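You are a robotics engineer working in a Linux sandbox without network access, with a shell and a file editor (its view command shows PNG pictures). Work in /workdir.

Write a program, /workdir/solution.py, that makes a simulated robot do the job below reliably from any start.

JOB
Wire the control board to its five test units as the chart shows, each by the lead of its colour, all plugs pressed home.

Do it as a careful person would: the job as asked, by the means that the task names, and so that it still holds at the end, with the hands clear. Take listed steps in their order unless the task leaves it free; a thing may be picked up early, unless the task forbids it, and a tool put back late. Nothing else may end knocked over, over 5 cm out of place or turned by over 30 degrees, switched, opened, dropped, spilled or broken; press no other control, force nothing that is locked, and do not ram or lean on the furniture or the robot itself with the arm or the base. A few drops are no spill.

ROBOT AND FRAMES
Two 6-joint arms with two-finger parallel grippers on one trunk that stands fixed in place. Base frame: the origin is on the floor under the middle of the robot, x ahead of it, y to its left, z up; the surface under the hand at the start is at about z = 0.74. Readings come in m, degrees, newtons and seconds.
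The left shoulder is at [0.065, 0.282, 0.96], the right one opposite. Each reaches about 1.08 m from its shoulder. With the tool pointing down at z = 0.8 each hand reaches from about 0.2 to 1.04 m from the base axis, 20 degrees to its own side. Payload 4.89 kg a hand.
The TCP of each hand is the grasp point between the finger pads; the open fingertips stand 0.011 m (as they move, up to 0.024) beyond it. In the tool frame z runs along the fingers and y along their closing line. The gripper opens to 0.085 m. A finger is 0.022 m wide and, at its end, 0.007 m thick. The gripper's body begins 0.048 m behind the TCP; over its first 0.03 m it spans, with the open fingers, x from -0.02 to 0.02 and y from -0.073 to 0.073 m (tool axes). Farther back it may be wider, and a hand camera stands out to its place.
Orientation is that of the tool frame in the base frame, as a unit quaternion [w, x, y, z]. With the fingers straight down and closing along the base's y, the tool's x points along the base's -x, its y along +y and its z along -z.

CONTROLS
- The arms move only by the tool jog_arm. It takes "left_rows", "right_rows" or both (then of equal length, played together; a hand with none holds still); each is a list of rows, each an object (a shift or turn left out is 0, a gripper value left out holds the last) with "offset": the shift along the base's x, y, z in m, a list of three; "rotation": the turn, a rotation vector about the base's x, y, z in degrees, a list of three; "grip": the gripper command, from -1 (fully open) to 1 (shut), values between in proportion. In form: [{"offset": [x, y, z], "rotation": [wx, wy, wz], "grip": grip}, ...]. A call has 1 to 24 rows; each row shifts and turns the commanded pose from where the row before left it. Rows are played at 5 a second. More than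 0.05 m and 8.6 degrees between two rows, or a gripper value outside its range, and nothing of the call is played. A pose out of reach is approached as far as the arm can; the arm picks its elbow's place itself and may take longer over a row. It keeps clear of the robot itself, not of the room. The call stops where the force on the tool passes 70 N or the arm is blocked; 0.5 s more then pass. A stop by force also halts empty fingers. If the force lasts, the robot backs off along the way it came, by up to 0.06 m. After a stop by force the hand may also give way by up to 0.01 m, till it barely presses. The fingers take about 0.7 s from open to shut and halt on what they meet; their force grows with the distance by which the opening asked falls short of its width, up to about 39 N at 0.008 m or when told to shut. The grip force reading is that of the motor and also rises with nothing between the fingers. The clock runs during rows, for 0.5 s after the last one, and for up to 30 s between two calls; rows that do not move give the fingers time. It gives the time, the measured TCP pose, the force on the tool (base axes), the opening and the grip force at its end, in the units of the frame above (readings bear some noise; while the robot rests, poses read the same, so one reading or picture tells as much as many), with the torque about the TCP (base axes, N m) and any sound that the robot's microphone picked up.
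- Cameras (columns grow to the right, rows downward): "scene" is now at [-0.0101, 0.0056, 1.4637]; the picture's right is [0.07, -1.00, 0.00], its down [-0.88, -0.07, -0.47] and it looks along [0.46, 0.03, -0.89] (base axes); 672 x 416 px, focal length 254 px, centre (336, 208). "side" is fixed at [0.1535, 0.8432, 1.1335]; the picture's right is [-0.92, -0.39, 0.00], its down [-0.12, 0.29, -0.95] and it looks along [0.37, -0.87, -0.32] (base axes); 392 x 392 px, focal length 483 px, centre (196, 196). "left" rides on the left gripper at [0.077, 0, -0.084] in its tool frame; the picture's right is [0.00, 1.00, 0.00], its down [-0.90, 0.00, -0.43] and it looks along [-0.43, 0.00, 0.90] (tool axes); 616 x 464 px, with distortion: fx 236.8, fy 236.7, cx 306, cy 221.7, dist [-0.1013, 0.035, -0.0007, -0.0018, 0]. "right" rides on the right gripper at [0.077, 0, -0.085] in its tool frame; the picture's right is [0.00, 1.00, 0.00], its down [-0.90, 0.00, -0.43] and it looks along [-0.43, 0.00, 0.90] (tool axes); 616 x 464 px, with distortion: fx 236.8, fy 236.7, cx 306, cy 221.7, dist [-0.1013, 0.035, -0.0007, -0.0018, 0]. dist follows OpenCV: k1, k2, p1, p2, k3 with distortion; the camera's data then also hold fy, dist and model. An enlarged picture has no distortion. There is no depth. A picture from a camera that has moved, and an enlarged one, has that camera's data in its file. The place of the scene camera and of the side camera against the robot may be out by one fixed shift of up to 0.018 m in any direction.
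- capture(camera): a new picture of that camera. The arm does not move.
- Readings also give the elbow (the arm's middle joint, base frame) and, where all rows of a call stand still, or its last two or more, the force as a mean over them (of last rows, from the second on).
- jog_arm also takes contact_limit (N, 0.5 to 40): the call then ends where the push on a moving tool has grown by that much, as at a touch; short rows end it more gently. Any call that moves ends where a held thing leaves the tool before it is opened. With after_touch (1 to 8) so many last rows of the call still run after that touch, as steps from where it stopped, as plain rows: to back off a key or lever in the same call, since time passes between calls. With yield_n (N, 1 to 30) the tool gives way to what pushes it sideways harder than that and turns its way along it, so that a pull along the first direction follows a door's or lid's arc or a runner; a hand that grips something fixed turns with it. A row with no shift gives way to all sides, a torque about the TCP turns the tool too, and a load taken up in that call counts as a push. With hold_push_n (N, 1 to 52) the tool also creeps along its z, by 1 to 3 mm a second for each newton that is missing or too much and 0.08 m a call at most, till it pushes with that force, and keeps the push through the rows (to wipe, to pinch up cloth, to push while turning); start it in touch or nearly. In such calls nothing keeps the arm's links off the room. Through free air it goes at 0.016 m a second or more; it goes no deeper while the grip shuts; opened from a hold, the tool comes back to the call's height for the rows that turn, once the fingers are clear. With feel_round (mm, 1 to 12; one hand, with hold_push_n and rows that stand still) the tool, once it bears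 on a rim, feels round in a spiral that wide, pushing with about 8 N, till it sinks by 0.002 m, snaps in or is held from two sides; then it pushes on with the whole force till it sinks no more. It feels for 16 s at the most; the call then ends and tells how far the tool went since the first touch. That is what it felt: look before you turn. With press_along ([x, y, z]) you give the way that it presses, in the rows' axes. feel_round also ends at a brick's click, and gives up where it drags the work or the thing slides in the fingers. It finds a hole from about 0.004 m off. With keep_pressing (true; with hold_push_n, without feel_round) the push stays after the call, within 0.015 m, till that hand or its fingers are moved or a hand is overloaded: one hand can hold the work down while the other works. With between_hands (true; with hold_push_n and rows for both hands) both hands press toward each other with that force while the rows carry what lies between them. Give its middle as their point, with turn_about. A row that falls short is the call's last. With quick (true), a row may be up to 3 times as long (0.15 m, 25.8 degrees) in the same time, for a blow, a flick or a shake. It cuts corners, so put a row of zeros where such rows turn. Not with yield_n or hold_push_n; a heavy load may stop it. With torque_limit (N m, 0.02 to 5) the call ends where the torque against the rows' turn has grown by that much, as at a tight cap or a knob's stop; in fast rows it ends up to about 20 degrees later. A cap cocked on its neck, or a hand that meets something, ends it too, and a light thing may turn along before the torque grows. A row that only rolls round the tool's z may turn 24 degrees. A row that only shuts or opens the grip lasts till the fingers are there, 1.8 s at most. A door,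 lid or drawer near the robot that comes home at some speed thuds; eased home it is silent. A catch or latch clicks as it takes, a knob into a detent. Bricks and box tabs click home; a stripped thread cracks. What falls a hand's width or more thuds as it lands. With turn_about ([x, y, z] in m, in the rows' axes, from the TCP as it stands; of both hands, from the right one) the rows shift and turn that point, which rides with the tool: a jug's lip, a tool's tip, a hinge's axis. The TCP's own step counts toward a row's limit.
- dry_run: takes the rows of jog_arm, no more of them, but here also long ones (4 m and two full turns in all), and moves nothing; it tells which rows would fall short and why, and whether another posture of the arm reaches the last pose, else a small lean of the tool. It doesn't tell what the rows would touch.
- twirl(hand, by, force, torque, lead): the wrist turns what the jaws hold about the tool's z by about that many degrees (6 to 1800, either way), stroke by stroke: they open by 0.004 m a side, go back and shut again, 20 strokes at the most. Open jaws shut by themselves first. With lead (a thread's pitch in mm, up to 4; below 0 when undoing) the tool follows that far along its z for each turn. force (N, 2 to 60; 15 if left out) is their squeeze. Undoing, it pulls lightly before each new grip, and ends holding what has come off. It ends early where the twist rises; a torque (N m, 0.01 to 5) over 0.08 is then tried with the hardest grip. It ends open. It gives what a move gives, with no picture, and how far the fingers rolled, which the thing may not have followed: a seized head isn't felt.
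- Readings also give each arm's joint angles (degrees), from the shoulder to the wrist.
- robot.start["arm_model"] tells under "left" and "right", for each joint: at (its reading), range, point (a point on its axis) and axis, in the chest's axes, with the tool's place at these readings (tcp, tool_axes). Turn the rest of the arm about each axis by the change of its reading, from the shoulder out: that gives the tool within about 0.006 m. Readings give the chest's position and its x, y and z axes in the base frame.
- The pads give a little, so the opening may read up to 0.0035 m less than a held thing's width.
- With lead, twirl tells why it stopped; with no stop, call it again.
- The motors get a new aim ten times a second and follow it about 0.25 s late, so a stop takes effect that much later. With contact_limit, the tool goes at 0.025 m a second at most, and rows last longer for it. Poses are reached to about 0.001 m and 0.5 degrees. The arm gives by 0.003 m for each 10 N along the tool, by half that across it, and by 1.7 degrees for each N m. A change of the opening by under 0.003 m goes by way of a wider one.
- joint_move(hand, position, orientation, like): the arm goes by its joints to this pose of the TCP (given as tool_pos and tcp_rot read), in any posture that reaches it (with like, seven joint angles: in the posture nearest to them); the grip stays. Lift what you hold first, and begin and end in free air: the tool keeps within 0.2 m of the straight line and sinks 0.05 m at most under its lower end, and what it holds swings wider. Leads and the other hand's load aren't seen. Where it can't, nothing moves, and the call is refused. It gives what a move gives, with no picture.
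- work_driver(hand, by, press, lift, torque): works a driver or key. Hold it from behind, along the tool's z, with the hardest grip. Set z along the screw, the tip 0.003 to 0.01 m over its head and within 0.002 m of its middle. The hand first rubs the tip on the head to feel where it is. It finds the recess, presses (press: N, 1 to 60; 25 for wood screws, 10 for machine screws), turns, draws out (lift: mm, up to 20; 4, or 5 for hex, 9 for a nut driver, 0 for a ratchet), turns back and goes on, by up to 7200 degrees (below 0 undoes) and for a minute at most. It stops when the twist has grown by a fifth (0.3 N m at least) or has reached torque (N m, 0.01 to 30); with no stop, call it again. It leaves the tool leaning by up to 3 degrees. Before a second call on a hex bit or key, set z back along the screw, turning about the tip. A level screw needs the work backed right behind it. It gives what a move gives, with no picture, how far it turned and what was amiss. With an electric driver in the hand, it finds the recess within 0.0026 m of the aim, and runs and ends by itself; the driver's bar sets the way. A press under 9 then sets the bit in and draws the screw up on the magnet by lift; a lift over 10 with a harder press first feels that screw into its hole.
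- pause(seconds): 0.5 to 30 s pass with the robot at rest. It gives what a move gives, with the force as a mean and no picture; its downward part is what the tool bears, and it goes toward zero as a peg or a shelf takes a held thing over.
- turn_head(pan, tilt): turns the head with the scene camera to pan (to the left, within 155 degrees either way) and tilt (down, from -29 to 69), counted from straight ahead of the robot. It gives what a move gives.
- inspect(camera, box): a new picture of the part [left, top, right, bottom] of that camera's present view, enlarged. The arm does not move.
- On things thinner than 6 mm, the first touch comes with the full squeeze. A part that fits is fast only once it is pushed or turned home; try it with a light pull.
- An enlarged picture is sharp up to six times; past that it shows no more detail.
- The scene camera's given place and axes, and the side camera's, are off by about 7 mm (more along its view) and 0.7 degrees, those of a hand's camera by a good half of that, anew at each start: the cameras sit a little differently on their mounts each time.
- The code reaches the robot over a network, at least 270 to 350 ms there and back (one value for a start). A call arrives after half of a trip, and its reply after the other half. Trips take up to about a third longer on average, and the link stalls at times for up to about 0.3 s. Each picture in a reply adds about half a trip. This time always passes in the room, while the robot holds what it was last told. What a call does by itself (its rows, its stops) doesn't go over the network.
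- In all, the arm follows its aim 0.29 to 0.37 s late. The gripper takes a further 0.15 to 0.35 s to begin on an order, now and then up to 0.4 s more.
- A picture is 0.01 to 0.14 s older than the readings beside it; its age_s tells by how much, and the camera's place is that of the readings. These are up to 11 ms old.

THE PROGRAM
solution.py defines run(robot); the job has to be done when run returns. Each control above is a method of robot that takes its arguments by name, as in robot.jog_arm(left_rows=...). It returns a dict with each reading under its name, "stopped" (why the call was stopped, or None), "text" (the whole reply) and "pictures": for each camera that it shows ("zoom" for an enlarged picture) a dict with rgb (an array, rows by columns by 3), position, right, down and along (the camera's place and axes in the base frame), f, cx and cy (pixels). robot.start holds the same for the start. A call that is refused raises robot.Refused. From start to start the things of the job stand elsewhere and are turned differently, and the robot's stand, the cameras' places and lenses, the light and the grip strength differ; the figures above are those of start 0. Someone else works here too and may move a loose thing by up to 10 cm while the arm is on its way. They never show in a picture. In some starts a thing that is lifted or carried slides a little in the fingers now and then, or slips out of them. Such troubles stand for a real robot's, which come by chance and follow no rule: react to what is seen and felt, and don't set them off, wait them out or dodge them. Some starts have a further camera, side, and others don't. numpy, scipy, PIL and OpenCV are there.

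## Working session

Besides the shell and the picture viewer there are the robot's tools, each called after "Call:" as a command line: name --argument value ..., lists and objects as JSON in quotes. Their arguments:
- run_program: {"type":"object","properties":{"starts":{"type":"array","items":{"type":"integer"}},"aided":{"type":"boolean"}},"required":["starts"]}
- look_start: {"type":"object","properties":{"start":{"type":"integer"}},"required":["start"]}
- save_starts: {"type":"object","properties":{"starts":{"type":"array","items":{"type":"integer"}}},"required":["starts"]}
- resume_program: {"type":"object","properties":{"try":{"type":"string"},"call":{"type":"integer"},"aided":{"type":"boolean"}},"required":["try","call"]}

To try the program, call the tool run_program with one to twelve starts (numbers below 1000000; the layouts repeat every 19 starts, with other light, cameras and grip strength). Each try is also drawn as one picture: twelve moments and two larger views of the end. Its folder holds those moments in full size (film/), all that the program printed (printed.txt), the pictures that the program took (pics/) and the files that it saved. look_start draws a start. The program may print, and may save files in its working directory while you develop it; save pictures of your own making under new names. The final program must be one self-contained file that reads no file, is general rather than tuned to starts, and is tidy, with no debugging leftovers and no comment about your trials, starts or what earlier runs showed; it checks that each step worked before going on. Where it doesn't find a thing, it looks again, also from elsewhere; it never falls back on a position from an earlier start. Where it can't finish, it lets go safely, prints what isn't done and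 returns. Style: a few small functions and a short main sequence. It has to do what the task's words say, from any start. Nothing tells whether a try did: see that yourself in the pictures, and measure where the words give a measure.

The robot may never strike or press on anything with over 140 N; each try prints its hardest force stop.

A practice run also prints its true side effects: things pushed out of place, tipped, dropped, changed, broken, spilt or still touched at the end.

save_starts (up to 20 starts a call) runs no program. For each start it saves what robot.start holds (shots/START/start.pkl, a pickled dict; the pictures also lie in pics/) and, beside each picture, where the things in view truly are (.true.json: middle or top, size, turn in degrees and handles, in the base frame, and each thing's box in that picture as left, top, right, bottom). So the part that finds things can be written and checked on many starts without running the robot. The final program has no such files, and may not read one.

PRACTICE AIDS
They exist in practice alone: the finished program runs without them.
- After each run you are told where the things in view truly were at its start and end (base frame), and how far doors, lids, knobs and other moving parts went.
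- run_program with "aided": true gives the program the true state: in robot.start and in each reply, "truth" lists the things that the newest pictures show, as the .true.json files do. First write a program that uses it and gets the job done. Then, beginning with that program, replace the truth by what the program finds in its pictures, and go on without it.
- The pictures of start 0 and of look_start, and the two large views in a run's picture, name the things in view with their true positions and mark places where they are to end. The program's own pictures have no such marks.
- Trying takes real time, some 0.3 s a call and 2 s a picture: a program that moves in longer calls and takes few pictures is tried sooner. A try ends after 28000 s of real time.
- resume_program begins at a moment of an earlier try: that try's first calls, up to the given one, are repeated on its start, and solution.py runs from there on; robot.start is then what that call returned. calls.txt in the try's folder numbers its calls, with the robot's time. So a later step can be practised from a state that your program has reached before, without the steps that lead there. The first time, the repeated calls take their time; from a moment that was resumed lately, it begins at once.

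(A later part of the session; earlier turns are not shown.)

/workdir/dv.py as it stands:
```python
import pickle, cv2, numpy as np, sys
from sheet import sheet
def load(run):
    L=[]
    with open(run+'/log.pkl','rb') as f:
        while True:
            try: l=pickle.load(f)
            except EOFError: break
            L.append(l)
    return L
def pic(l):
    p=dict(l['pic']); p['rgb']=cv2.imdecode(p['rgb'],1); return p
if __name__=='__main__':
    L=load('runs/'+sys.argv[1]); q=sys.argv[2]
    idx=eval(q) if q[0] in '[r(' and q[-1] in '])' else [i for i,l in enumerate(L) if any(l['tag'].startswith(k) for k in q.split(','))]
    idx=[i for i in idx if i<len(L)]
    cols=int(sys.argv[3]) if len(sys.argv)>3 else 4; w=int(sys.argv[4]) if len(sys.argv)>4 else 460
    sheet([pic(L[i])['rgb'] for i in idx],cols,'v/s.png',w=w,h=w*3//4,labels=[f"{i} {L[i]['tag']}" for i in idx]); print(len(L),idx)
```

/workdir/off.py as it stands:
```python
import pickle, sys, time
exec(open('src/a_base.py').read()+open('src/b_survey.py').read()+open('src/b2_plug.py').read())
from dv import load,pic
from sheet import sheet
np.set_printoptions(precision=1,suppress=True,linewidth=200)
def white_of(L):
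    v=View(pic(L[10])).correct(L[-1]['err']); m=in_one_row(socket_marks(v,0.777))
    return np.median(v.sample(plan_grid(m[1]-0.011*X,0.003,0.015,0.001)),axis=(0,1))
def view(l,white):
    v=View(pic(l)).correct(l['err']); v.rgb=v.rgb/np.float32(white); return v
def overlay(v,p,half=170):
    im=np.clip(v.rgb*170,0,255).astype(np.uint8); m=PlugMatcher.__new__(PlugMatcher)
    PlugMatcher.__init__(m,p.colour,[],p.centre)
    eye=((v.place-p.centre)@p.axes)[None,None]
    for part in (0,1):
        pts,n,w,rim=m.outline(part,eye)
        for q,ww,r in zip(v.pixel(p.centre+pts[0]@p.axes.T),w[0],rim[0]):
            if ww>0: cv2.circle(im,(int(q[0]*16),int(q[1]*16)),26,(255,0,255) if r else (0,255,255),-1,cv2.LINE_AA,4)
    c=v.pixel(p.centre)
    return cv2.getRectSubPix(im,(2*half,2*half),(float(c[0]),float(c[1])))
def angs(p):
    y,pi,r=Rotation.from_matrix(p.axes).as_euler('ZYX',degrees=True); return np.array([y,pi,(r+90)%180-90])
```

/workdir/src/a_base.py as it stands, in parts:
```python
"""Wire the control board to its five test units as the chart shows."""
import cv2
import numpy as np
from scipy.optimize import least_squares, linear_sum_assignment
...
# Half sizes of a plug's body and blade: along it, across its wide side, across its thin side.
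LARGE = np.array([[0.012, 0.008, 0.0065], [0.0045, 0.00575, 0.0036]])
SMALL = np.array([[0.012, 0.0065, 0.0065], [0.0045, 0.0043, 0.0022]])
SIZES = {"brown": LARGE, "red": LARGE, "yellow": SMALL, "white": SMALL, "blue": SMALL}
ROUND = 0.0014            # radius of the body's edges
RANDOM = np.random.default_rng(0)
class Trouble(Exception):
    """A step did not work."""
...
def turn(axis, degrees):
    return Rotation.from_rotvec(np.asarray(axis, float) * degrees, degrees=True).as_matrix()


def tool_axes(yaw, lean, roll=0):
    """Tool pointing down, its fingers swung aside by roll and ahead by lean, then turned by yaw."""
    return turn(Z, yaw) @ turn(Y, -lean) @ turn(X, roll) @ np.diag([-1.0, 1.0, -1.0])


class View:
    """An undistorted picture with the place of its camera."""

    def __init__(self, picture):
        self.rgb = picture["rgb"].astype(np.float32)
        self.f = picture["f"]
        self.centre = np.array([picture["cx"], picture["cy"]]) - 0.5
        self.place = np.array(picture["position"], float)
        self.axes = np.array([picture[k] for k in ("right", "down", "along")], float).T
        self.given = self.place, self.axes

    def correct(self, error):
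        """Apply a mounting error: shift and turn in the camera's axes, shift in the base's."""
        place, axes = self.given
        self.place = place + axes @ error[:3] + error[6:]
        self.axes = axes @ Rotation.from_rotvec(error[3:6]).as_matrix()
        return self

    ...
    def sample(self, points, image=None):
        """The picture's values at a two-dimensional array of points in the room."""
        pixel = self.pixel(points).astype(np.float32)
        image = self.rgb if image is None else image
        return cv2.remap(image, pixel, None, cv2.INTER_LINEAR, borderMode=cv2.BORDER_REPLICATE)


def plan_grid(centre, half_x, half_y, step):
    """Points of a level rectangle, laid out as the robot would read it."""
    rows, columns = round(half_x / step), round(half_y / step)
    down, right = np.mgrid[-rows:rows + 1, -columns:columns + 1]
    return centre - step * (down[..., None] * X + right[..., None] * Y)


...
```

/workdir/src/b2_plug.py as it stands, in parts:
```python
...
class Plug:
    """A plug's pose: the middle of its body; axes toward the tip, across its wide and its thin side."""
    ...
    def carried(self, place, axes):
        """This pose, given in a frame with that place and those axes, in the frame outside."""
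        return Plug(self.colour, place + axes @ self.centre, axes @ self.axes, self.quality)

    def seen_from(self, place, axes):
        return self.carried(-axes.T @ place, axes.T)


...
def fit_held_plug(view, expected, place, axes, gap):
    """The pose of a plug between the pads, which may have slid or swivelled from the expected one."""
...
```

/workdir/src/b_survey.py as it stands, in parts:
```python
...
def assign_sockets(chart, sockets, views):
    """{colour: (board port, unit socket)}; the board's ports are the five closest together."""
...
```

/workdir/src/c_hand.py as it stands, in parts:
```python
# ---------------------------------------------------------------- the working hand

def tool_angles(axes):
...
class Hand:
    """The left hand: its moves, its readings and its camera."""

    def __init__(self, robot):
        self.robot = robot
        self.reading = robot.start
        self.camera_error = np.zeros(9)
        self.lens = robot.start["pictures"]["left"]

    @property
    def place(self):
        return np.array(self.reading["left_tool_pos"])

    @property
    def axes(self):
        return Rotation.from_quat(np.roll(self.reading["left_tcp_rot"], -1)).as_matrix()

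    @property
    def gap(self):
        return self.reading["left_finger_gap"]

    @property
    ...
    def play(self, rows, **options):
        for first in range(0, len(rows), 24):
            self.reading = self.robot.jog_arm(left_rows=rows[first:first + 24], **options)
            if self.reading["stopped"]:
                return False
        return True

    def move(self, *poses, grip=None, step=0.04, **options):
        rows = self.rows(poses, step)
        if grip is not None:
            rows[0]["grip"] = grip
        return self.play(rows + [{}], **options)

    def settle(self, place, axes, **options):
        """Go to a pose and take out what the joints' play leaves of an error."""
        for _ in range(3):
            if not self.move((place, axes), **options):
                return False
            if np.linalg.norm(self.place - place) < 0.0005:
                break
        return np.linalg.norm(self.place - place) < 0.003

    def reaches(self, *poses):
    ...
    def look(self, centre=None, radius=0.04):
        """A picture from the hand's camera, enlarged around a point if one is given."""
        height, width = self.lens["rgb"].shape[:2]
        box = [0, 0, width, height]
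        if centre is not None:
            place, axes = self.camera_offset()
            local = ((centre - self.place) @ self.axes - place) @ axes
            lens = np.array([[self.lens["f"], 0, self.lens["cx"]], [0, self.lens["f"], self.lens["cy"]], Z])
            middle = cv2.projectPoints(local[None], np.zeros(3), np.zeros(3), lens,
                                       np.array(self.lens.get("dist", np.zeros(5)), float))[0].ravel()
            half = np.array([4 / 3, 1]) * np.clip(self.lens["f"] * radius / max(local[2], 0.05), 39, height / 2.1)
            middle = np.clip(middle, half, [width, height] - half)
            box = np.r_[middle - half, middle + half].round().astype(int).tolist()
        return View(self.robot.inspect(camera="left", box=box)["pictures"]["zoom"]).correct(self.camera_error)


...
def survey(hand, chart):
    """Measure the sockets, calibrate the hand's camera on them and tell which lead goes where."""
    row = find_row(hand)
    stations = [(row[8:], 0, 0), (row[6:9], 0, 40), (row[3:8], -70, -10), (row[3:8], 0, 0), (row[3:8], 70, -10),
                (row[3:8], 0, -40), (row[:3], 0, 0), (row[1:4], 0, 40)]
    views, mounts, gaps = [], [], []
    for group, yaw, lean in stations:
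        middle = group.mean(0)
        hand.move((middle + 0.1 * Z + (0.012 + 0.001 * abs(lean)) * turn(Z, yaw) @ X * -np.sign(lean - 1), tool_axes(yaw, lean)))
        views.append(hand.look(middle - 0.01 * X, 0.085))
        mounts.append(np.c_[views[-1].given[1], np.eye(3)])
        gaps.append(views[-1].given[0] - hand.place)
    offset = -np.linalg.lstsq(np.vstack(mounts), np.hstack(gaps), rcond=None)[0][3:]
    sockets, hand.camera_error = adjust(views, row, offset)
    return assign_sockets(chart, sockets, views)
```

```bash
cd /workdir; cat src/proto.py; cat sheet.py; ls runs; ls runs/008_start1; python3 -c "
import json;d=json.load(open('shots/1/pics/000_scene.true.json'))
for t in (d if isinstance(d,list) else d.get('things',d)): print(str(t)[:260])"
```

```text
def true_plugs(robot, colour, sockets):
    out = []
    for t in robot.truth:
        if t['name'] == colour + ' plug':
            c = np.array(t['centre'])
            if min(np.linalg.norm(c - s - 0.012 * Z) for s in sockets) > 0.004:
                a = np.radians(t['yaw'] + 90); k = np.radians(t['tilt'])
                out.append((c, np.array([np.cos(a) * np.sin(k), np.sin(a) * np.sin(k), -np.cos(k)]), t))
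    return out
def overview(hand, tag):
    TAG[0] = tag
    hand.move((np.r_[hand.place[:2], 0.98], hand.axes), (np.array([0.45, 0.03, 1.0]), tool_axes(0, -10)), grip=-1)
    hand.look()
def one(hand, colour, socket, both, first, mode):
    robot = hand.robot
    overview(hand, 'over ' + colour)
    P = true_plugs(robot, colour, both)
    if not P: return 'noplug'
    sgn = 1 if both[1][1] < both[0][1] else -1
    c, a, t = max(P, key=lambda p: sgn * p[0][0])
    note('PLUG', colour, first, t)
    TAG[0] = 'close ' + colour
    for s in (-1, 1):
        hand.move((np.array([c[0] + 0.05, c[1] + s * 0.07, 0.94]), tool_axes(0, -10)))
        hand.look(c, 0.04)
    yaw = np.degrees(np.arctan2(a[1], a[0])) - 180
    pitch = np.degrees(np.arcsin(a[2]))
    ax = tool_axes(yaw, -45)
    h = unit(a * [1, 1, 0])
    p = c - 0.0155 * h; p[2] = max(0.7655, c[2] + 0.0175)
    if not hand.reaches((np.r_[p[:2], 0.94], ax), (p, ax)): return 'unreach %d' % (yaw + 90)
    hand.move((np.r_[p[:2], 0.92], ax), (p + 0.04 * Z, ax), grip=0.25)
    TAG[0] = 'pre ' + colour
    hand.look(c, 0.03)
    P = true_plugs(robot, colour, both)
    if P:
        c2, a2, t = min(P, key=lambda q: np.linalg.norm(q[0] - c))
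        if np.linalg.norm(c2 - c) > 0.003: return 'moved %.3f' % np.linalg.norm(c2 - c)
    hand.settle(p + 0.008 * Z, ax)
    hand.move((p, ax), contact_limit=8)
    hand.play([{'grip': 1}, {}])
    gap = hand.gap
    tip = (c + 0.021 * a - hand.place) @ hand.axes
    hand.move((p + 0.03 * Z, ax))
    TAG[0] = 'held ' + colour
    hand.look(hand.place + hand.axes @ (tip * 0.7), 0.025)
    if hand.gap < 0.008: return 'empty'
    lean = 45 + pitch * 0.5
    fin = tool_axes(0, lean)
    goal = socket - fin @ tip
    up = np.r_[p[:2], 0.88]
    front = np.r_[goal[0] - 0.05, goal[1], 0.88]
    if mode == 0:
        hand.move((up, ax), (up, tool_axes(yaw, lean)), (front, fin), (goal + [-0.03, 0, 0.008], fin))
    else:
        hand.move((up, ax), (front, tool_axes(0, 0)), (front, fin), (goal + [-0.03, 0, 0.008], fin))
    TAG[0] = 'front ' + colour
    hand.look(hand.place + hand.axes @ (tip * 0.7), 0.025)
    if hand.gap < 0.008: return 'dropped'
    T = [t for t in robot.truth if t['name'] == colour + ' plug']
    if T:
        t = min(T, key=lambda t: np.linalg.norm(t['centre'] - hand.place))
        note('INHAND', t, 'exp centre', hand.place + hand.axes @ tip + 0.021 * Z)
    hand.move((goal + [-0.02, 0, 0.003], fin), (goal + [0.006, 0, 0.003], fin), step=0.01)
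    hand.settle(goal + 0.003 * Z, fin)
    TAG[0] = 'above ' + colour
    hand.look(socket + 0.01 * Z, 0.035)
    hand.play([{}] * 5, hold_push_n=16, feel_round=5, press_along=[0, 0, -1])
    depth = goal[2] - hand.place[2]; snap = 'snap' in hand.reading['text']
    TAG[0] = 'home ' + colour
    hand.look(socket + 0.01 * Z, 0.035)
    hand.play([{'grip': 0.5}, {}])
    hand.move((hand.place - 0.04 * hand.axes[:, 2], fin))
    TAG[0] = 'left ' + colour
    hand.look(socket + 0.015 * Z, 0.04)
    hand.move((hand.place + [-0.04, 0, 0.03], fin))
    return ('ok' if snap else 'FAIL') + ' d%.1f g%.1f y%d' % (depth * 1e3, gap * 1e3, (yaw + 270) % 360 - 180)
def run(robot):
    robot = Spy(robot); hand = robot.hand = Hand(robot)
    park_right(robot)
    TAG[0] = 'chart'; chart = look_at_chart(hand)
    TAG[0] = 'row'; wiring = survey(hand, chart)
    note(wiring, hand.camera_error)
    res = []
    for colour in ('brown', 'white', 'yellow', 'red', 'blue'):
        for i in (0, 1):
            for k in range(2):
                r = one(hand, colour, wiring[colour][i], wiring[colour], i == 0, 0)
                note('RESULT', colour, i, r); res.append(f'{colour[:2]}{i} {r}')
                if not r.startswith(('moved', 'dropped', 'empty')): break
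    overview(hand, 'end')
    print('; '.join(res))
import sys, pickle, cv2, numpy as np
def sheet(ims,cols,out,w=616,h=464,labels=None):
    t=[]
    for i,im in enumerate(ims):
        s=min(w/im.shape[1],h/im.shape[0]); im=cv2.resize(im,None,fx=s,fy=s,interpolation=cv2.INTER_AREA if s<1 else cv2.INTER_CUBIC)
        c=np.zeros((h,w,3),np.uint8); c[:im.shape[0],:im.shape[1]]=im[:h,:w]
        if labels: cv2.putText(c,str(labels[i]),(4,18),0,0.55,(255,0,255),2)
        t.append(c)
    while len(t)%cols: t.append(t[0]*0)
    cv2.imwrite(out,np.vstack([np.hstack(t[i:i+cols]) for i in range(0,len(t),cols)])[...,::-1])
if __name__=='__main__':
    L=pickle.load(open(sys.argv[1]+'/log.pkl','rb'))
    idx=eval(sys.argv[2]) if len(sys.argv)>2 else range(len(L))
    idx=[i for i in idx if i<len(L)]
    cols=int(sys.argv[3]) if len(sys.argv)>3 else 3
    w=int(sys.argv[4]) if len(sys.argv)>4 else 616
    sheet([L[i]['pic']['rgb'] for i in idx],cols,'v/s.png',w=w,h=w*464//616,labels=[f"{i} {L[i]['cam']} {L[i]['tag']}" for i in idx])
    print(len(L))
002_start0
003_start0
004_start0
005_start0
006_start0
007_start1
007_start10
007_start11
007_start12
007_start2
007_start3
007_start4
007_start5
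007_start6
007_start7
007_start8
007_start9
008_start1
008_start2
008_start3
008_start4
009_start0
calls.txt
detail.txt
film
film.png
log.pkl
pics
printed.txt
solution.py
{'name': 'brown lead', 'centre': [0.331, -0.167, 0.743], 'corners': [[0.31, -0.235, 0.742], [0.346, -0.236, 0.742], [0.362, -0.083, 0.746], [0.314, -0.079, 0.748]], 'top_z': 0.748, 'box': [375, 209, 430, 231]}
{'name': 'brown plug', 'centre': [0.316, -0.059, 0.747], 'size': [0.016, 0.013, 0.042], 'yaw': -5.0, 'tilt': 88, 'foot_top_z': [0.74, 0.754], 'box': [361, 219, 375, 226]}
{'name': 'brown plug', 'centre': [0.364, -0.063, 0.746], 'size': [0.016, 0.013, 0.042], 'yaw': -5.0, 'tilt': 90, 'foot_top_z': [0.74, 0.753], 'box': [362, 205, 376, 212]}
{'name': 'red lead', 'centre': [0.262, -0.297, 0.743], 'corners': [[0.239, -0.363, 0.742], [0.276, -0.37, 0.742], [0.289, -0.212, 0.746], [0.241, -0.21, 0.746]], 'top_z': 0.746, 'box': [420, 234, 478, 257]}
{'name': 'red plug', 'centre': [0.242, -0.19, 0.746], 'size': [0.016, 0.013, 0.042], 'yaw': -2.0, 'tilt': 90, 'foot_top_z': [0.74, 0.753], 'box': [406, 246, 421, 253]}
{'name': 'red plug', 'centre': [0.29, -0.192, 0.746], 'size': [0.016, 0.013, 0.042], 'yaw': -2.0, 'tilt': 90, 'foot_top_z': [0.74, 0.753], 'box': [406, 230, 420, 237]}
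{'name': 'yellow lead', 'centre': [0.343, 0.221, 0.743], 'corners': [[0.299, 0.298, 0.746], [0.34, 0.15, 0.742], [0.371, 0.154, 0.742], [0.345, 0.31, 0.746]], 'top_z': 0.746, 'box': [249, 199, 302, 221]}
{'name': 'yellow plug', 'centre': [0.294, 0.318, 0.746], 'size': [0.013, 0.013, 0.042], 'yaw': 14.0, 'tilt': 90, 'foot_top_z': [0.74, 0.753], 'box': [235, 218, 249, 224]}
{'name': 'yellow plug', 'centre': [0.341, 0.329, 0.746], 'size': [0.013, 0.013, 0.042], 'yaw': 14.0, 'tilt': 90, 'foot_top_z': [0.74, 0.753], 'box': [235, 204, 249, 210]}
{'name': 'white lead', 'centre': [0.351, 0.065, 0.743], 'corners': [[0.318, 0.147, 0.746], [0.343, -0.007, 0.742], [0.379, -0.001, 0.742], [0.366, 0.152, 0.746]], 'top_z': 0.746, 'box': [300, 201, 353, 219]}
{'name': 'white plug', 'centre': [0.316, 0.167, 0.746], 'size': [0.013, 0.013, 0.042], 'yaw': 6.0, 'tilt': 90, 'foot_top_z': [0.74, 0.753], 'box': [286, 215, 300, 221]}
{'name': 'white plug', 'centre': [0.364, 0.172, 0.746], 'size': [0.013, 0.013, 0.042], 'yaw': 6.0, 'tilt': 90, 'foot_top_z': [0.74, 0.753], 'box': [287, 201, 300, 206]}
{'name': 'blue lead', 'centre': [0.3, -0.039, 0.743], 'corners': [[0.24, 0.026, 0.746], [0.314, -0.106, 0.742], [0.349, -0.091, 0.742], [0.282, 0.048, 0.746]], 'top_z': 0.746, 'box': [332, 213, 385, 245]}
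{'name': 'blue plug', 'centre': [0.23, 0.044, 0.746], 'size': [0.013, 0.013, 0.042], 'yaw': 27.0, 'tilt': 90, 'foot_top_z': [0.74, 0.753], 'box': [324, 244, 338, 251]}
{'name': 'blue plug', 'centre': [0.273, 0.066, 0.746], 'size': [0.013, 0.013, 0.042], 'yaw': 27.0, 'tilt': 90, 'foot_top_z': [0.74, 0.753], 'box': [318, 229, 332, 237]}
{'name': 'wiring chart', 'centre': [0.723, -0.03, 0.873], 'size': [0.42, 0.193, 0.265], 'yaw': -80.0, 'tilt': 0, 'foot_top_z': [0.74, 1.005], 'box': [295, 37, 437, 148]}
```

View /workdir/start0/pics/000_scene.png

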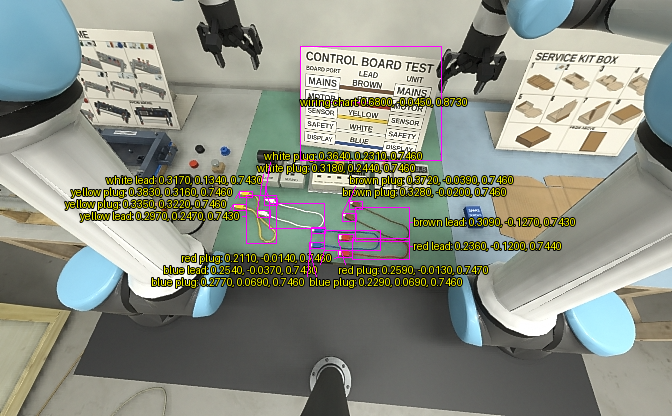

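```bash
cd /workdir; cat runs/008_start*/printed.txt | cut -c1-600; python3 dv.py 008_start1 over,end 4 480
```

```text
br0 ok d10.5 g16.0 y-5; br1 empty; br1 empty; wh0 FAIL d12.8 g14.0 y4; wh1 FAIL d0.0 g13.1 y49; ye0 FAIL d-66.0 g12.9 y11; ye1 FAIL d11.4 g18.6 y127; re0 ok d10.2 g16.2 y-2; re1 unreach -60; bl0 ok d9.2 g13.3 y17; bl1 FAIL d12.1 g24.3 y156
br0 ok d10.9 g15.7 y19; br1 FAIL d9.4 g24.4 y-28; wh0 FAIL d-59.1 g13.2 y27; wh1 empty; wh1 empty; ye0 FAIL d-62.9 g13.0 y-9; ye1 empty; ye1 empty; re0 ok d10.5 g16.2 y12; re1 FAIL d-64.4 g27.5 y79; bl0 ok d4.6 g13.3 y-24; bl1 FAIL d13.0 g24.1 y134
br0 FAIL d8.3 g16.1 y-14; br1 empty; br1 empty; wh0 ok d10.0 g13.2 y14; wh1 empty; wh1 empty; ye0 FAIL d-62.7 g12.8 y-22; ye1 FAIL d-0.5 g18.2 y128; re0 FAIL d1.6 g15.8 y-4; re1 ok d6.3 g15.9 y95; bl0 ok d9.6 g12.9 y34; bl1 ok d10.6 g12.7 y74
br0 ok d9.9 g15.9 y-1; br1 empty; br1 FAIL d10.2 g24.3 y33; wh0 ok d9.3 g12.9 y-1; wh1 unreach -151; ye0 FAIL d-66.1 g13.2 y30; ye1 FAIL d7.2 g18.3 y168; re0 ok d9.7 g15.9 y21; re1 FAIL d6.5 g13.7 y-51; bl0 ok d8.7 g12.3 y-3; bl1 ok d9.8 g12.9 y65
98 [12, 21, 26, 31, 40, 49, 58, 67, 76, 79, 88, 97]
```

View /workdir/v/s.png

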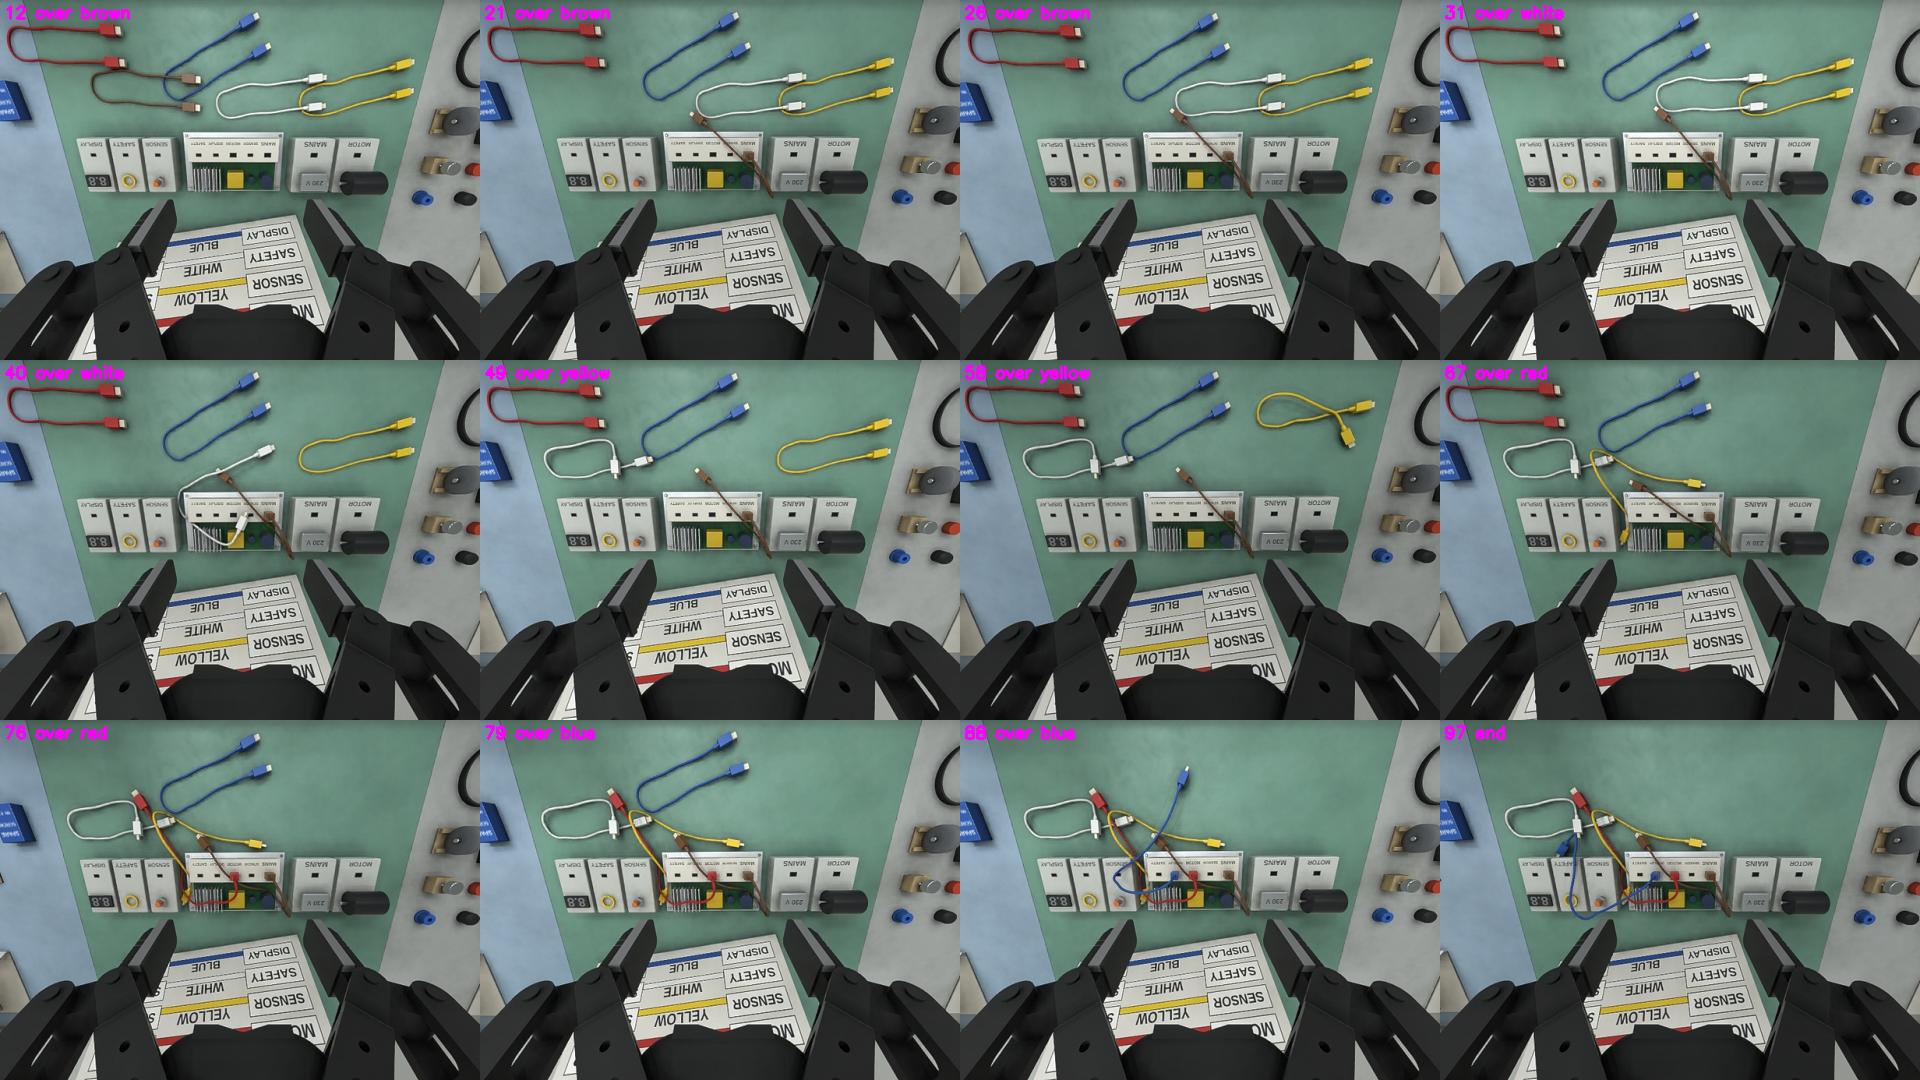

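```bash
cd /workdir; cat > t10.py <<'E'
from off import *
import off
def tp(l):
    r=l['r']; return np.array(r['left_tool_pos']),Rotation.from_quat(np.roll(r['left_tcp_rot'],-1)).as_matrix(),r['left_finger_gap']
data=[]
for s in (1,2,3,4):
    L=load(f'runs/008_start{s}'); W=white_of(L)
    for i,l in enumerate(L):
        if l['tag'].startswith('held') and L[i+1]['tag'].startswith('front'):
            col=l['tag'].split()[1]; P,A,g=tp(l)
            if abs(g-2*SIZES[col][0][1])>0.0012: continue
            T=[t for t in l['truth'] if t['name']==col+' plug']
            if T: data.append((s,i,col,view(l,W),P,A,g,T))
k=float(sys.argv[1]); off.ROUND=float(sys.argv[2])
LARGE*=k; SMALL*=k
E=[]
for s,i,col,v,P,A,g,T in data:
    e=Plug(col,np.array([0.0155,0,-0.019]),np.eye(3)).carried(np.zeros(3),turn(Z,180)).seen_from(np.zeros(3),tool_axes(0,-45))
    p=fit_held_plug(v,e.carried(P,A),P,A,g*k)
    t=min(T,key=lambda t:np.linalg.norm(t['centre']-p.centre))
    tilt=np.degrees(np.arccos(-p.axes[2,0])); d=(p.centre-t['centre'])
    E.append(np.r_[d@v.axes*1e3,tilt-t['tilt'] if tilt<90 else 180-tilt-t['tilt'],p.quality])
    if len(sys.argv)>3: print(s,i,col,E[-1])
E=np.array(E); print(k,off.ROUND,len(E),'med',np.median(E,0).round(2).tolist(),'mad',np.median(abs(E-np.median(E,0)),0).round(2).tolist())
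E
(python3 t10.py 1.0 0.0014; python3 t10.py 0.975 0.0014 v) > /tmp/a.txt 2>&1 & (python3 t10.py 1.0 0.0022; python3 t10.py 0.96 0.0010) > /tmp/b.txt 2>&1; wait; cat /tmp/a.txt /tmp/b.txt
```

```text
1.0 0.0014 24 med [0.02, 0.3, 3.85, -1.99, 1.19] mad [0.2, 0.28, 0.72, 1.39, 0.12]
1 16 brown [-0.   0.1  1.3  1.6  1.4]
1 35 white [ 0.3 -0.3 -2.9 -1.2  0.4]
1 44 white [ 0.6 -2.   7.7 17.5  0.4]
1 53 yellow [ 0.4 -0.3 -0.6  0.9  1.1]
1 71 red [ 0.1  0.6  0.8 -1.4  1.3]
1 83 blue [ 0.8  0.   0.8 -3.   1.2]
2 16 brown [ 0.2 -0.3  1.2 -1.6  1.4]
2 34 white [ 0.  -0.4 -0.7 -3.6  0.9]
2 53 yellow [-0.5  0.5 -0.6 -2.2  1.2]
2 72 red [ 0.   0.3  0.8 -2.3  1.4]
2 90 blue [ 0.4 -0.   4.5  4.3  1.2]
3 16 brown [  0.1  -1.1  -1.6 -25.2   1.4]
3 35 white [-0.9 -0.3 -0.1 -3.2  1. ]
3 54 yellow [-0.6 -0.5  0.6 -2.6  1.1]
3 72 red [-0.  -0.2  0.9 -2.8  1.4]
3 81 red [-0.1 -0.4  0.6  2.   1.2]
3 90 blue [ 0.7 -0.5  1.1 -4.7  1.2]
3 99 blue [ 0.3 -0.   2.9 -1.1  1.1]
4 16 brown [ -0.1  -1.    7.1 -13.5   1.2]
4 39 white [-0.  -0.6  2.4 -3.4  0.8]
4 51 yellow [-0.1 -0.6  3.4 -5.7  1. ]
4 69 red [ -0.5  -0.6   4.8 -15.    1.3]
4 87 blue [ 0.3 -0.4  0.2  0.8  1.3]
4 96 blue [ 0.4 -0.9  1.7 -5.2  1.1]
0.975 0.0014 24 med [0.04, -0.34, 0.85, -2.42, 1.17] mad [0.21, 0.26, 1.18, 1.83, 0.14]
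1.0 0.0022 24 med [0.07, 0.09, 3.85, -0.61, 1.12] mad [0.17, 0.26, 0.69, 0.94, 0.12]
0.96 0.001 24 med [0.05, -0.67, 0.61, -3.18, 1.19] mad [0.2, 0.3, 2.42, 2.92, 0.1]
```

```bash
cd /workdir; cat runs/007_start*/printed.txt | grep -o ' g[0-9.]*' | tr -d ' g' | sort -n | tr '\n' ' '; echo; python3 - <<'E'
import pickle, numpy as np
np.set_printoptions(precision=3,suppress=True)
s=pickle.load(open('shots/1/start.pkl','rb')); m=s['arm_model']['left']
print(m.keys() if isinstance(m,dict) else type(m))
for j in m['joints']: print(np.array(j['point'])-m['tcp'], j['axis'], j['range'])
print(m['tool_axes'])
E
cat > /tmp/g.py <<'E'
from off import *
L=load('runs/008_start1'); l=L[12]; r=l['r']; v=view(l,np.ones(3)*255)
P=np.array(r['left_tool_pos']); A=Rotation.from_quat(np.roll(r['left_tcp_rot'],-1)).as_matrix()
zz,yy=np.mgrid[0.03:-0.07:-0.0002,-0.1:0.1:0.0002]
im=v.sample(P+np.dstack([zz*0+0.012,yy,zz])@A.T)
im=np.uint8(np.clip(im,0,1)**0.5*255)
for k in range(0,1000,50): cv2.line(im,(k,0),(k,500),(255,0,255),1); cv2.putText(im,str(k//5-100),(k+2,12),0,0.4,(255,255,0))
for k in range(0,500,50): cv2.line(im,(0,k),(1000,k),(255,0,255),1); cv2.putText(im,str(30-k//5),(2,k+24),0,0.4,(255,255,0))
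cv2.imwrite('v/s.png',im[...,::-1])
E
PYTHONPATH=. python3 /tmp/g.py; python3 t10.py 0.972 0.002 v | awk '{printf "%s | ", $0} END {print ""}'
```

```text
                                                                                                                                                                                                
dict_keys(['at', 'range', 'point', 'axis', 'slides', 'tcp', 'tool_axes'])
1 16 brown [-0.  -0.1  0.5  0.4  1.3] | 1 35 white [ 3.2  6.4 -5.9  1.6  0.1] | 1 44 white [ 0.5 -2.1  6.9 17.6  0.4] | 1 53 yellow [ 0.3 -0.4 -1.5  0.3  1.1] | 1 71 red [ 0.1  0.6  0.6 -1.   1.3] | 1 83 blue [ 0.5 -0.1  0.4 -1.4  1.2] | 2 16 brown [ 0.2 -0.4  0.7 -0.6  1.3] | 2 34 white [-0.  -0.6 -1.5 -1.8  0.9] | 2 53 yellow [-0.4  0.3 -1.8 -0.7  1.2] | 2 72 red [ 0.1  0.1  0.2 -1.1  1.4] | 2 90 blue [ 0.4 -0.2  4.4  2.6  1.1] | 3 16 brown [  0.1  -1.2  -2.7 -25.2   1.4] | 3 35 white [-0.9 -0.5 -0.7 -1.1  1. ] | 3 54 yellow [-0.5 -0.7 -0.4 -0.9  1.1] | 3 72 red [ 0.2 -0.3  0.4 -0.7  1.3] | 3 81 red [ 0.  -0.5  0.3  2.2  1.1] | 3 90 blue [ 0.7 -0.7  0.7 -2.4  1.1] | 3 99 blue [ 0.3 -0.2  2.4  0.1  1. ] | 4 16 brown [  0.1  -0.9   8.5 -13.6   1.2] | 4 39 white [-0.1 -0.8  1.5 -1.7  0.8] | 4 51 yellow [-0.6 -1.  -0.4 -3.6  1. ] | 4 69 red [ -0.5  -0.6   3.6 -11.6   1.2] | 4 87 blue [ 0.3 -0.6 -0.4  1.3  1.2] | 4 96 blue [  0.1  -0.7   7.  -12.3   1.1] | 0.972 0.002 24 med [0.09, -0.49, 0.4, -0.94, 1.12] mad [0.19, 0.29, 1.08, 1.3, 0.12] | Traceback (most recent call last):
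  File "<stdin>", line 5, in <module>
KeyError: 'joints'
Traceback (most recent call last):
  File "/tmp/g.py", line 1, in <module>
    from off import *
  File "/workdir/off.py", line 2, in <module>
    exec(open('src/a_base.py').read()+open('src/b_survey.py').read()+open('src/b2_plug.py').read())
    ~~~~^^^^^^^^^^^^^^^^^^^^^^^^^^^^^^^^^^^^^^^^^^^^^^^^^^^^^^^^^^^^^^^^^^^^^^^^^^^^^^^^^^^^^^^^^^^
  File "<string>", line 2, in <module>
ModuleNotFoundError: No module named 'cv2'
```

```bash
cd /workdir; cp /tmp/g.py t11.py; python3 t11.py; head -c 400 runs/007_start1/printed.txt; python3 - <<'E'
import pickle, numpy as np
np.set_printoptions(precision=3,suppress=True)
s=pickle.load(open('shots/1/start.pkl','rb')); m=s['arm_model']['left']
for p,a,r in zip(m['point'],m['axis'],m['range']): print(np.array(p)-m['tcp'], np.array(a), r)
print(m['tool_axes'])
E
```

```text
t 2.9 left [0.331, 0.4174, 1.1508] [0.002, 0.0, 1.0, -0.001] F [-0.1, 0.5, 1.4] T [-0.02, -0.02, -0.02] gap 0.0851 0.1 q [-29.3, -35.7, 0.0, 112.8, 77.3, 89.8, -29.3] stop None
t 2.9 right [0.3284, -0.45, 1.2499] [0.002, -0.001, 1.0, 0.0] F [-0.3, 0.4, 0.3] T [0.0, -0.03, -0.01] gap 0.0854 0.1 q [-36.3, -31.3, 0.0, 95.9, 64.7, 89.8, -36.4] stop None
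['stopped', 'text', 'time_s', 'left_tool_pos', '[-0.623  0.137 -0.095] [ 0.  0. -1.] [-170.0, 170.0]
[-0.624 -0.001 -0.095] [0.005 1.    0.   ] [-95.0, 112.0]
[-0.624 -0.001 -0.095] [0. 0. 0.] [0.0, 0.0]
[-0.486  0.129  0.307] [0.005 1.    0.   ] [2.0, 164.0]
[-0.099  0.128  0.242] [-0.005 -1.     0.   ] [-66.0, 273.0]
[-0.1    0.001  0.242] [ 1.    -0.005  0.   ] [-170.0, 170.0]
[0.    0.    0.142] [-0.  0.  1.] [-175.0, 175.0]
[[-1.0, -0.0004, -0.0001], [-0.0004, 1.0, -0.0003], [0.0001, -0.0003, -1.0]]
```

View /workdir/v/s.png

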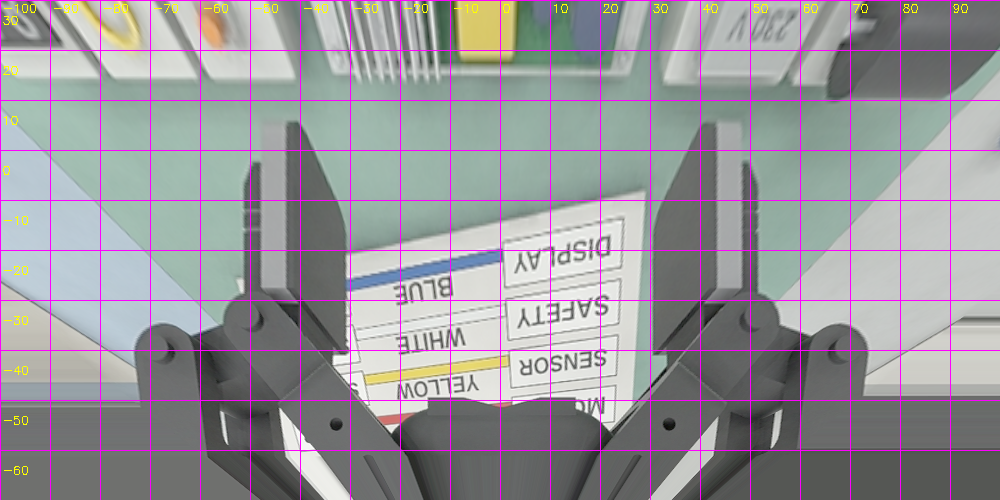

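```bash
cd /workdir; cat runs/00[78]_start*/detail.txt runs/007_start*/printed.txt 2>/dev/null | grep -o 'gap 0.01[0-9]*' | sort | uniq -c | awk '{printf "%s:%s ", $3, $1}'; ls runs/008_start1/film | head -20
```

```text
0.0123:3 0.0126:5 0.0127:8 0.0128:34 0.0129:33 0.013:10 0.0131:7 0.0132:22 0.0133:12 0.0135:3 0.0137:1 0.014:1 0.0157:9 0.0158:9 0.0159:27 0.016:8 0.0161:9 0.0162:18 0.0182:4 0.0183:8 0.0186:5 00_0s.png
01_22s.png
02_52s.png
03_79s.png
04_104s.png
05_134s.png
06_167s.png
07_226s.png
08_292s.png
09_388s.png
10_480s.png
11_573s.png
```

```bash
cd /workdir; python3 - <<'E'
import re
a=open('src/a_base.py').read()
a=a.replace("LARGE = np.array([[0.012, 0.008, 0.0065], [0.0045, 0.00575, 0.0036]])","LARGE = np.array([[0.0117, 0.0078, 0.00633], [0.0044, 0.0056, 0.0035]])")
a=a.replace("SMALL = np.array([[0.012, 0.0065, 0.0065], [0.0045, 0.0043, 0.0022]])","SMALL = np.array([[0.0117, 0.00633, 0.00633], [0.0044, 0.0042, 0.00215]])")
a=a.replace("ROUND = 0.0014            # radius of the body's edges","ROUND = 0.002             # radius of the body's edges")
a=re.sub(r"def disc\(size\):\n.*\n\n\n","",a)
a=a.replace('''    def __init__(self, picture):
        self.rgb = picture["rgb"].astype(np.float32)
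''','''    def __init__(self, picture, white=1.0):
        self.rgb = np.float32(picture["rgb"] / white)
''')
a=a.replace('import cv2\nimport numpy','from itertools import product\n\nimport cv2\nimport numpy')
open('src/a_base.py','w').write(a)

c=open('src/c_hand.py').read()
c=c.replace("""        self.camera_error = np.zeros(9)
""","""        self.camera_error = np.zeros(9)
        self.white = 1.0
""")
c=c.replace('''        return View(self.robot.inspect(camera="left", box=box)["pictures"]["zoom"]).correct(self.camera_error)
''','''        picture = self.robot.inspect(camera="left", box=box)["pictures"]["zoom"]
        return View(picture, self.white).correct(self.camera_error)
''')
c=c.replace('''    def move(self, *poses, grip=None, step=0.04, **options):
        rows = self.rows(poses, step)
        if grip is not None:
            rows[0]["grip"] = grip
        return self.play(rows + [{}], **options)

    def settle(self, place, axes, **options):
        """Go to a pose and take out what the joints' play leaves of an error."""
        for _ in range(3):
            if not self.move((place, axes), **options):
                return False
            if np.linalg.norm(self.place - place) < 0.0005:
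                break
        return np.linalg.norm(self.place - place) < 0.003
''','''    def move(self, *poses, **options):
        """Go through the poses; tells whether nothing stopped the hand."""
        return self.play(self.rows(poses) + [{}], **options)

    def go(self, *poses, **options):
        if not self.move(*poses, **options) or np.linalg.norm(self.place - poses[-1][0]) > 0.01:
            raise Trouble(f"the hand did not get through ({self.reading['stopped']})")

    def creep(self, place, axes):
        """Feel the way to a pose and take out what the joints' play leaves of an error."""
        for _ in range(3):
            if not self.move((place, axes), contact_limit=7) or np.linalg.norm(self.place - place) < 0.0007:
                break
        return np.linalg.norm(self.place - place)

    def rise(self, height):
        if self.place[2] < height:
            self.move((np.r_[self.place[:2], height], self.axes))

    def open_to(self, gap):
        self.play([{"grip": 1 - 2 * gap / WIDEST}, {}])

    def shut(self):
        self.play([{"grip": 1}, {}])

    def heard(self, sound):
        return any(sound in line for line in self.reading["text"].splitlines() if "heard" in line)
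''')
c=c.replace('''    @property
    def force(self):
        return np.array(self.reading["left_force"])

''','')
c=c.replace('''        hand.move((middle + 0.1 * Z + (0.012 + 0.001 * abs(lean)) * turn(Z, yaw) @ X * -np.sign(lean - 1), tool_axes(yaw, lean)))
''','''        ahead = (0.012 + 0.001 * abs(lean)) * (-1 if lean > 0 else 1)
        hand.move((middle + 0.1 * Z + ahead * turn(Z, yaw) @ X, tool_axes(yaw, lean)))
''')
c=c.replace('''    return assign_sockets(chart, sockets, views)
''','''    wiring = assign_sockets(chart, sockets, views)
    hand.white = np.median(views[6].sample(plan_grid(sockets[1] - 0.011 * X, 0.003, 0.015, 0.001)), axis=(0, 1))
    return wiring
''')
c=c.replace("# ---------------------------------------------------------------- the working hand\n","# ---------------------------------------------------------------- the working hand\n")
open('src/c_hand.py','w').write(c)
E
grep -n "white_of" -A3 off.py | head -5; grep -m3 -n "heard" runs/008_start1/detail.txt | cut -c1-330; python3 - <<'E'
import sys; sys.path.insert(0,'/workdir')
from dv import *
L=load('/workdir/runs/008_start1'); print([(i,l['tag']) for i,l in enumerate(L[:13])])
E
```

```text
6:def white_of(L):
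7-    v=View(pic(L[10])).correct(L[-1]['err']); m=in_one_row(socket_marks(v,0.777))
8-    return np.median(v.sample(plan_grid(m[1]-0.011*X,0.003,0.015,0.001)),axis=(0,1))
9-def view(l,white):
52:  #51 t=91.5 jog_arm 5 {'hold_push_n': 16, 'feel_round': 5, 'press_along': [0, 0, -1]} [0.4302, 0.0839, 0.8023] [ 1.1 46.1  0.3] F [1.1, 0.4, 1.7] gap 0.016 stopped in row 5 (left hand): it sank and bears again, or is held from two sides; the commanded pose is now the measured one left joints allow a turn about the tool's z o
183:  #174 t=322.6 jog_arm 2 {} [0.3481, 0.2829, 0.8784] [-68.9  45.2  -0.2] F [0.3, 0.7, -0.3] gap 0.0211  left joints allow a turn about the tool's z of: [50.0, -50.0] heard: thud
244:  #231 t=440.6 jog_arm 5 {'hold_push_n': 16, 'feel_round': 5, 'press_along': [0, 0, -1]} [0.4282, 0.0201, 0.8024] [ 0.4 48.7 -0.3] F [0.7, 0.4, 2.0] gap 0.0162 stopped in row 5 (left hand): it sank and bears again, or is held from two sides; the commanded pose is now the measured one left joints allow a turn about the tool's
[(0, 'chart'), (1, 'row'), (2, 'row'), (3, 'row'), (4, 'row'), (5, 'row'), (6, 'row'), (7, 'row'), (8, 'row'), (9, 'row'), (10, 'row'), (11, 'row'), (12, 'over brown')]
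```

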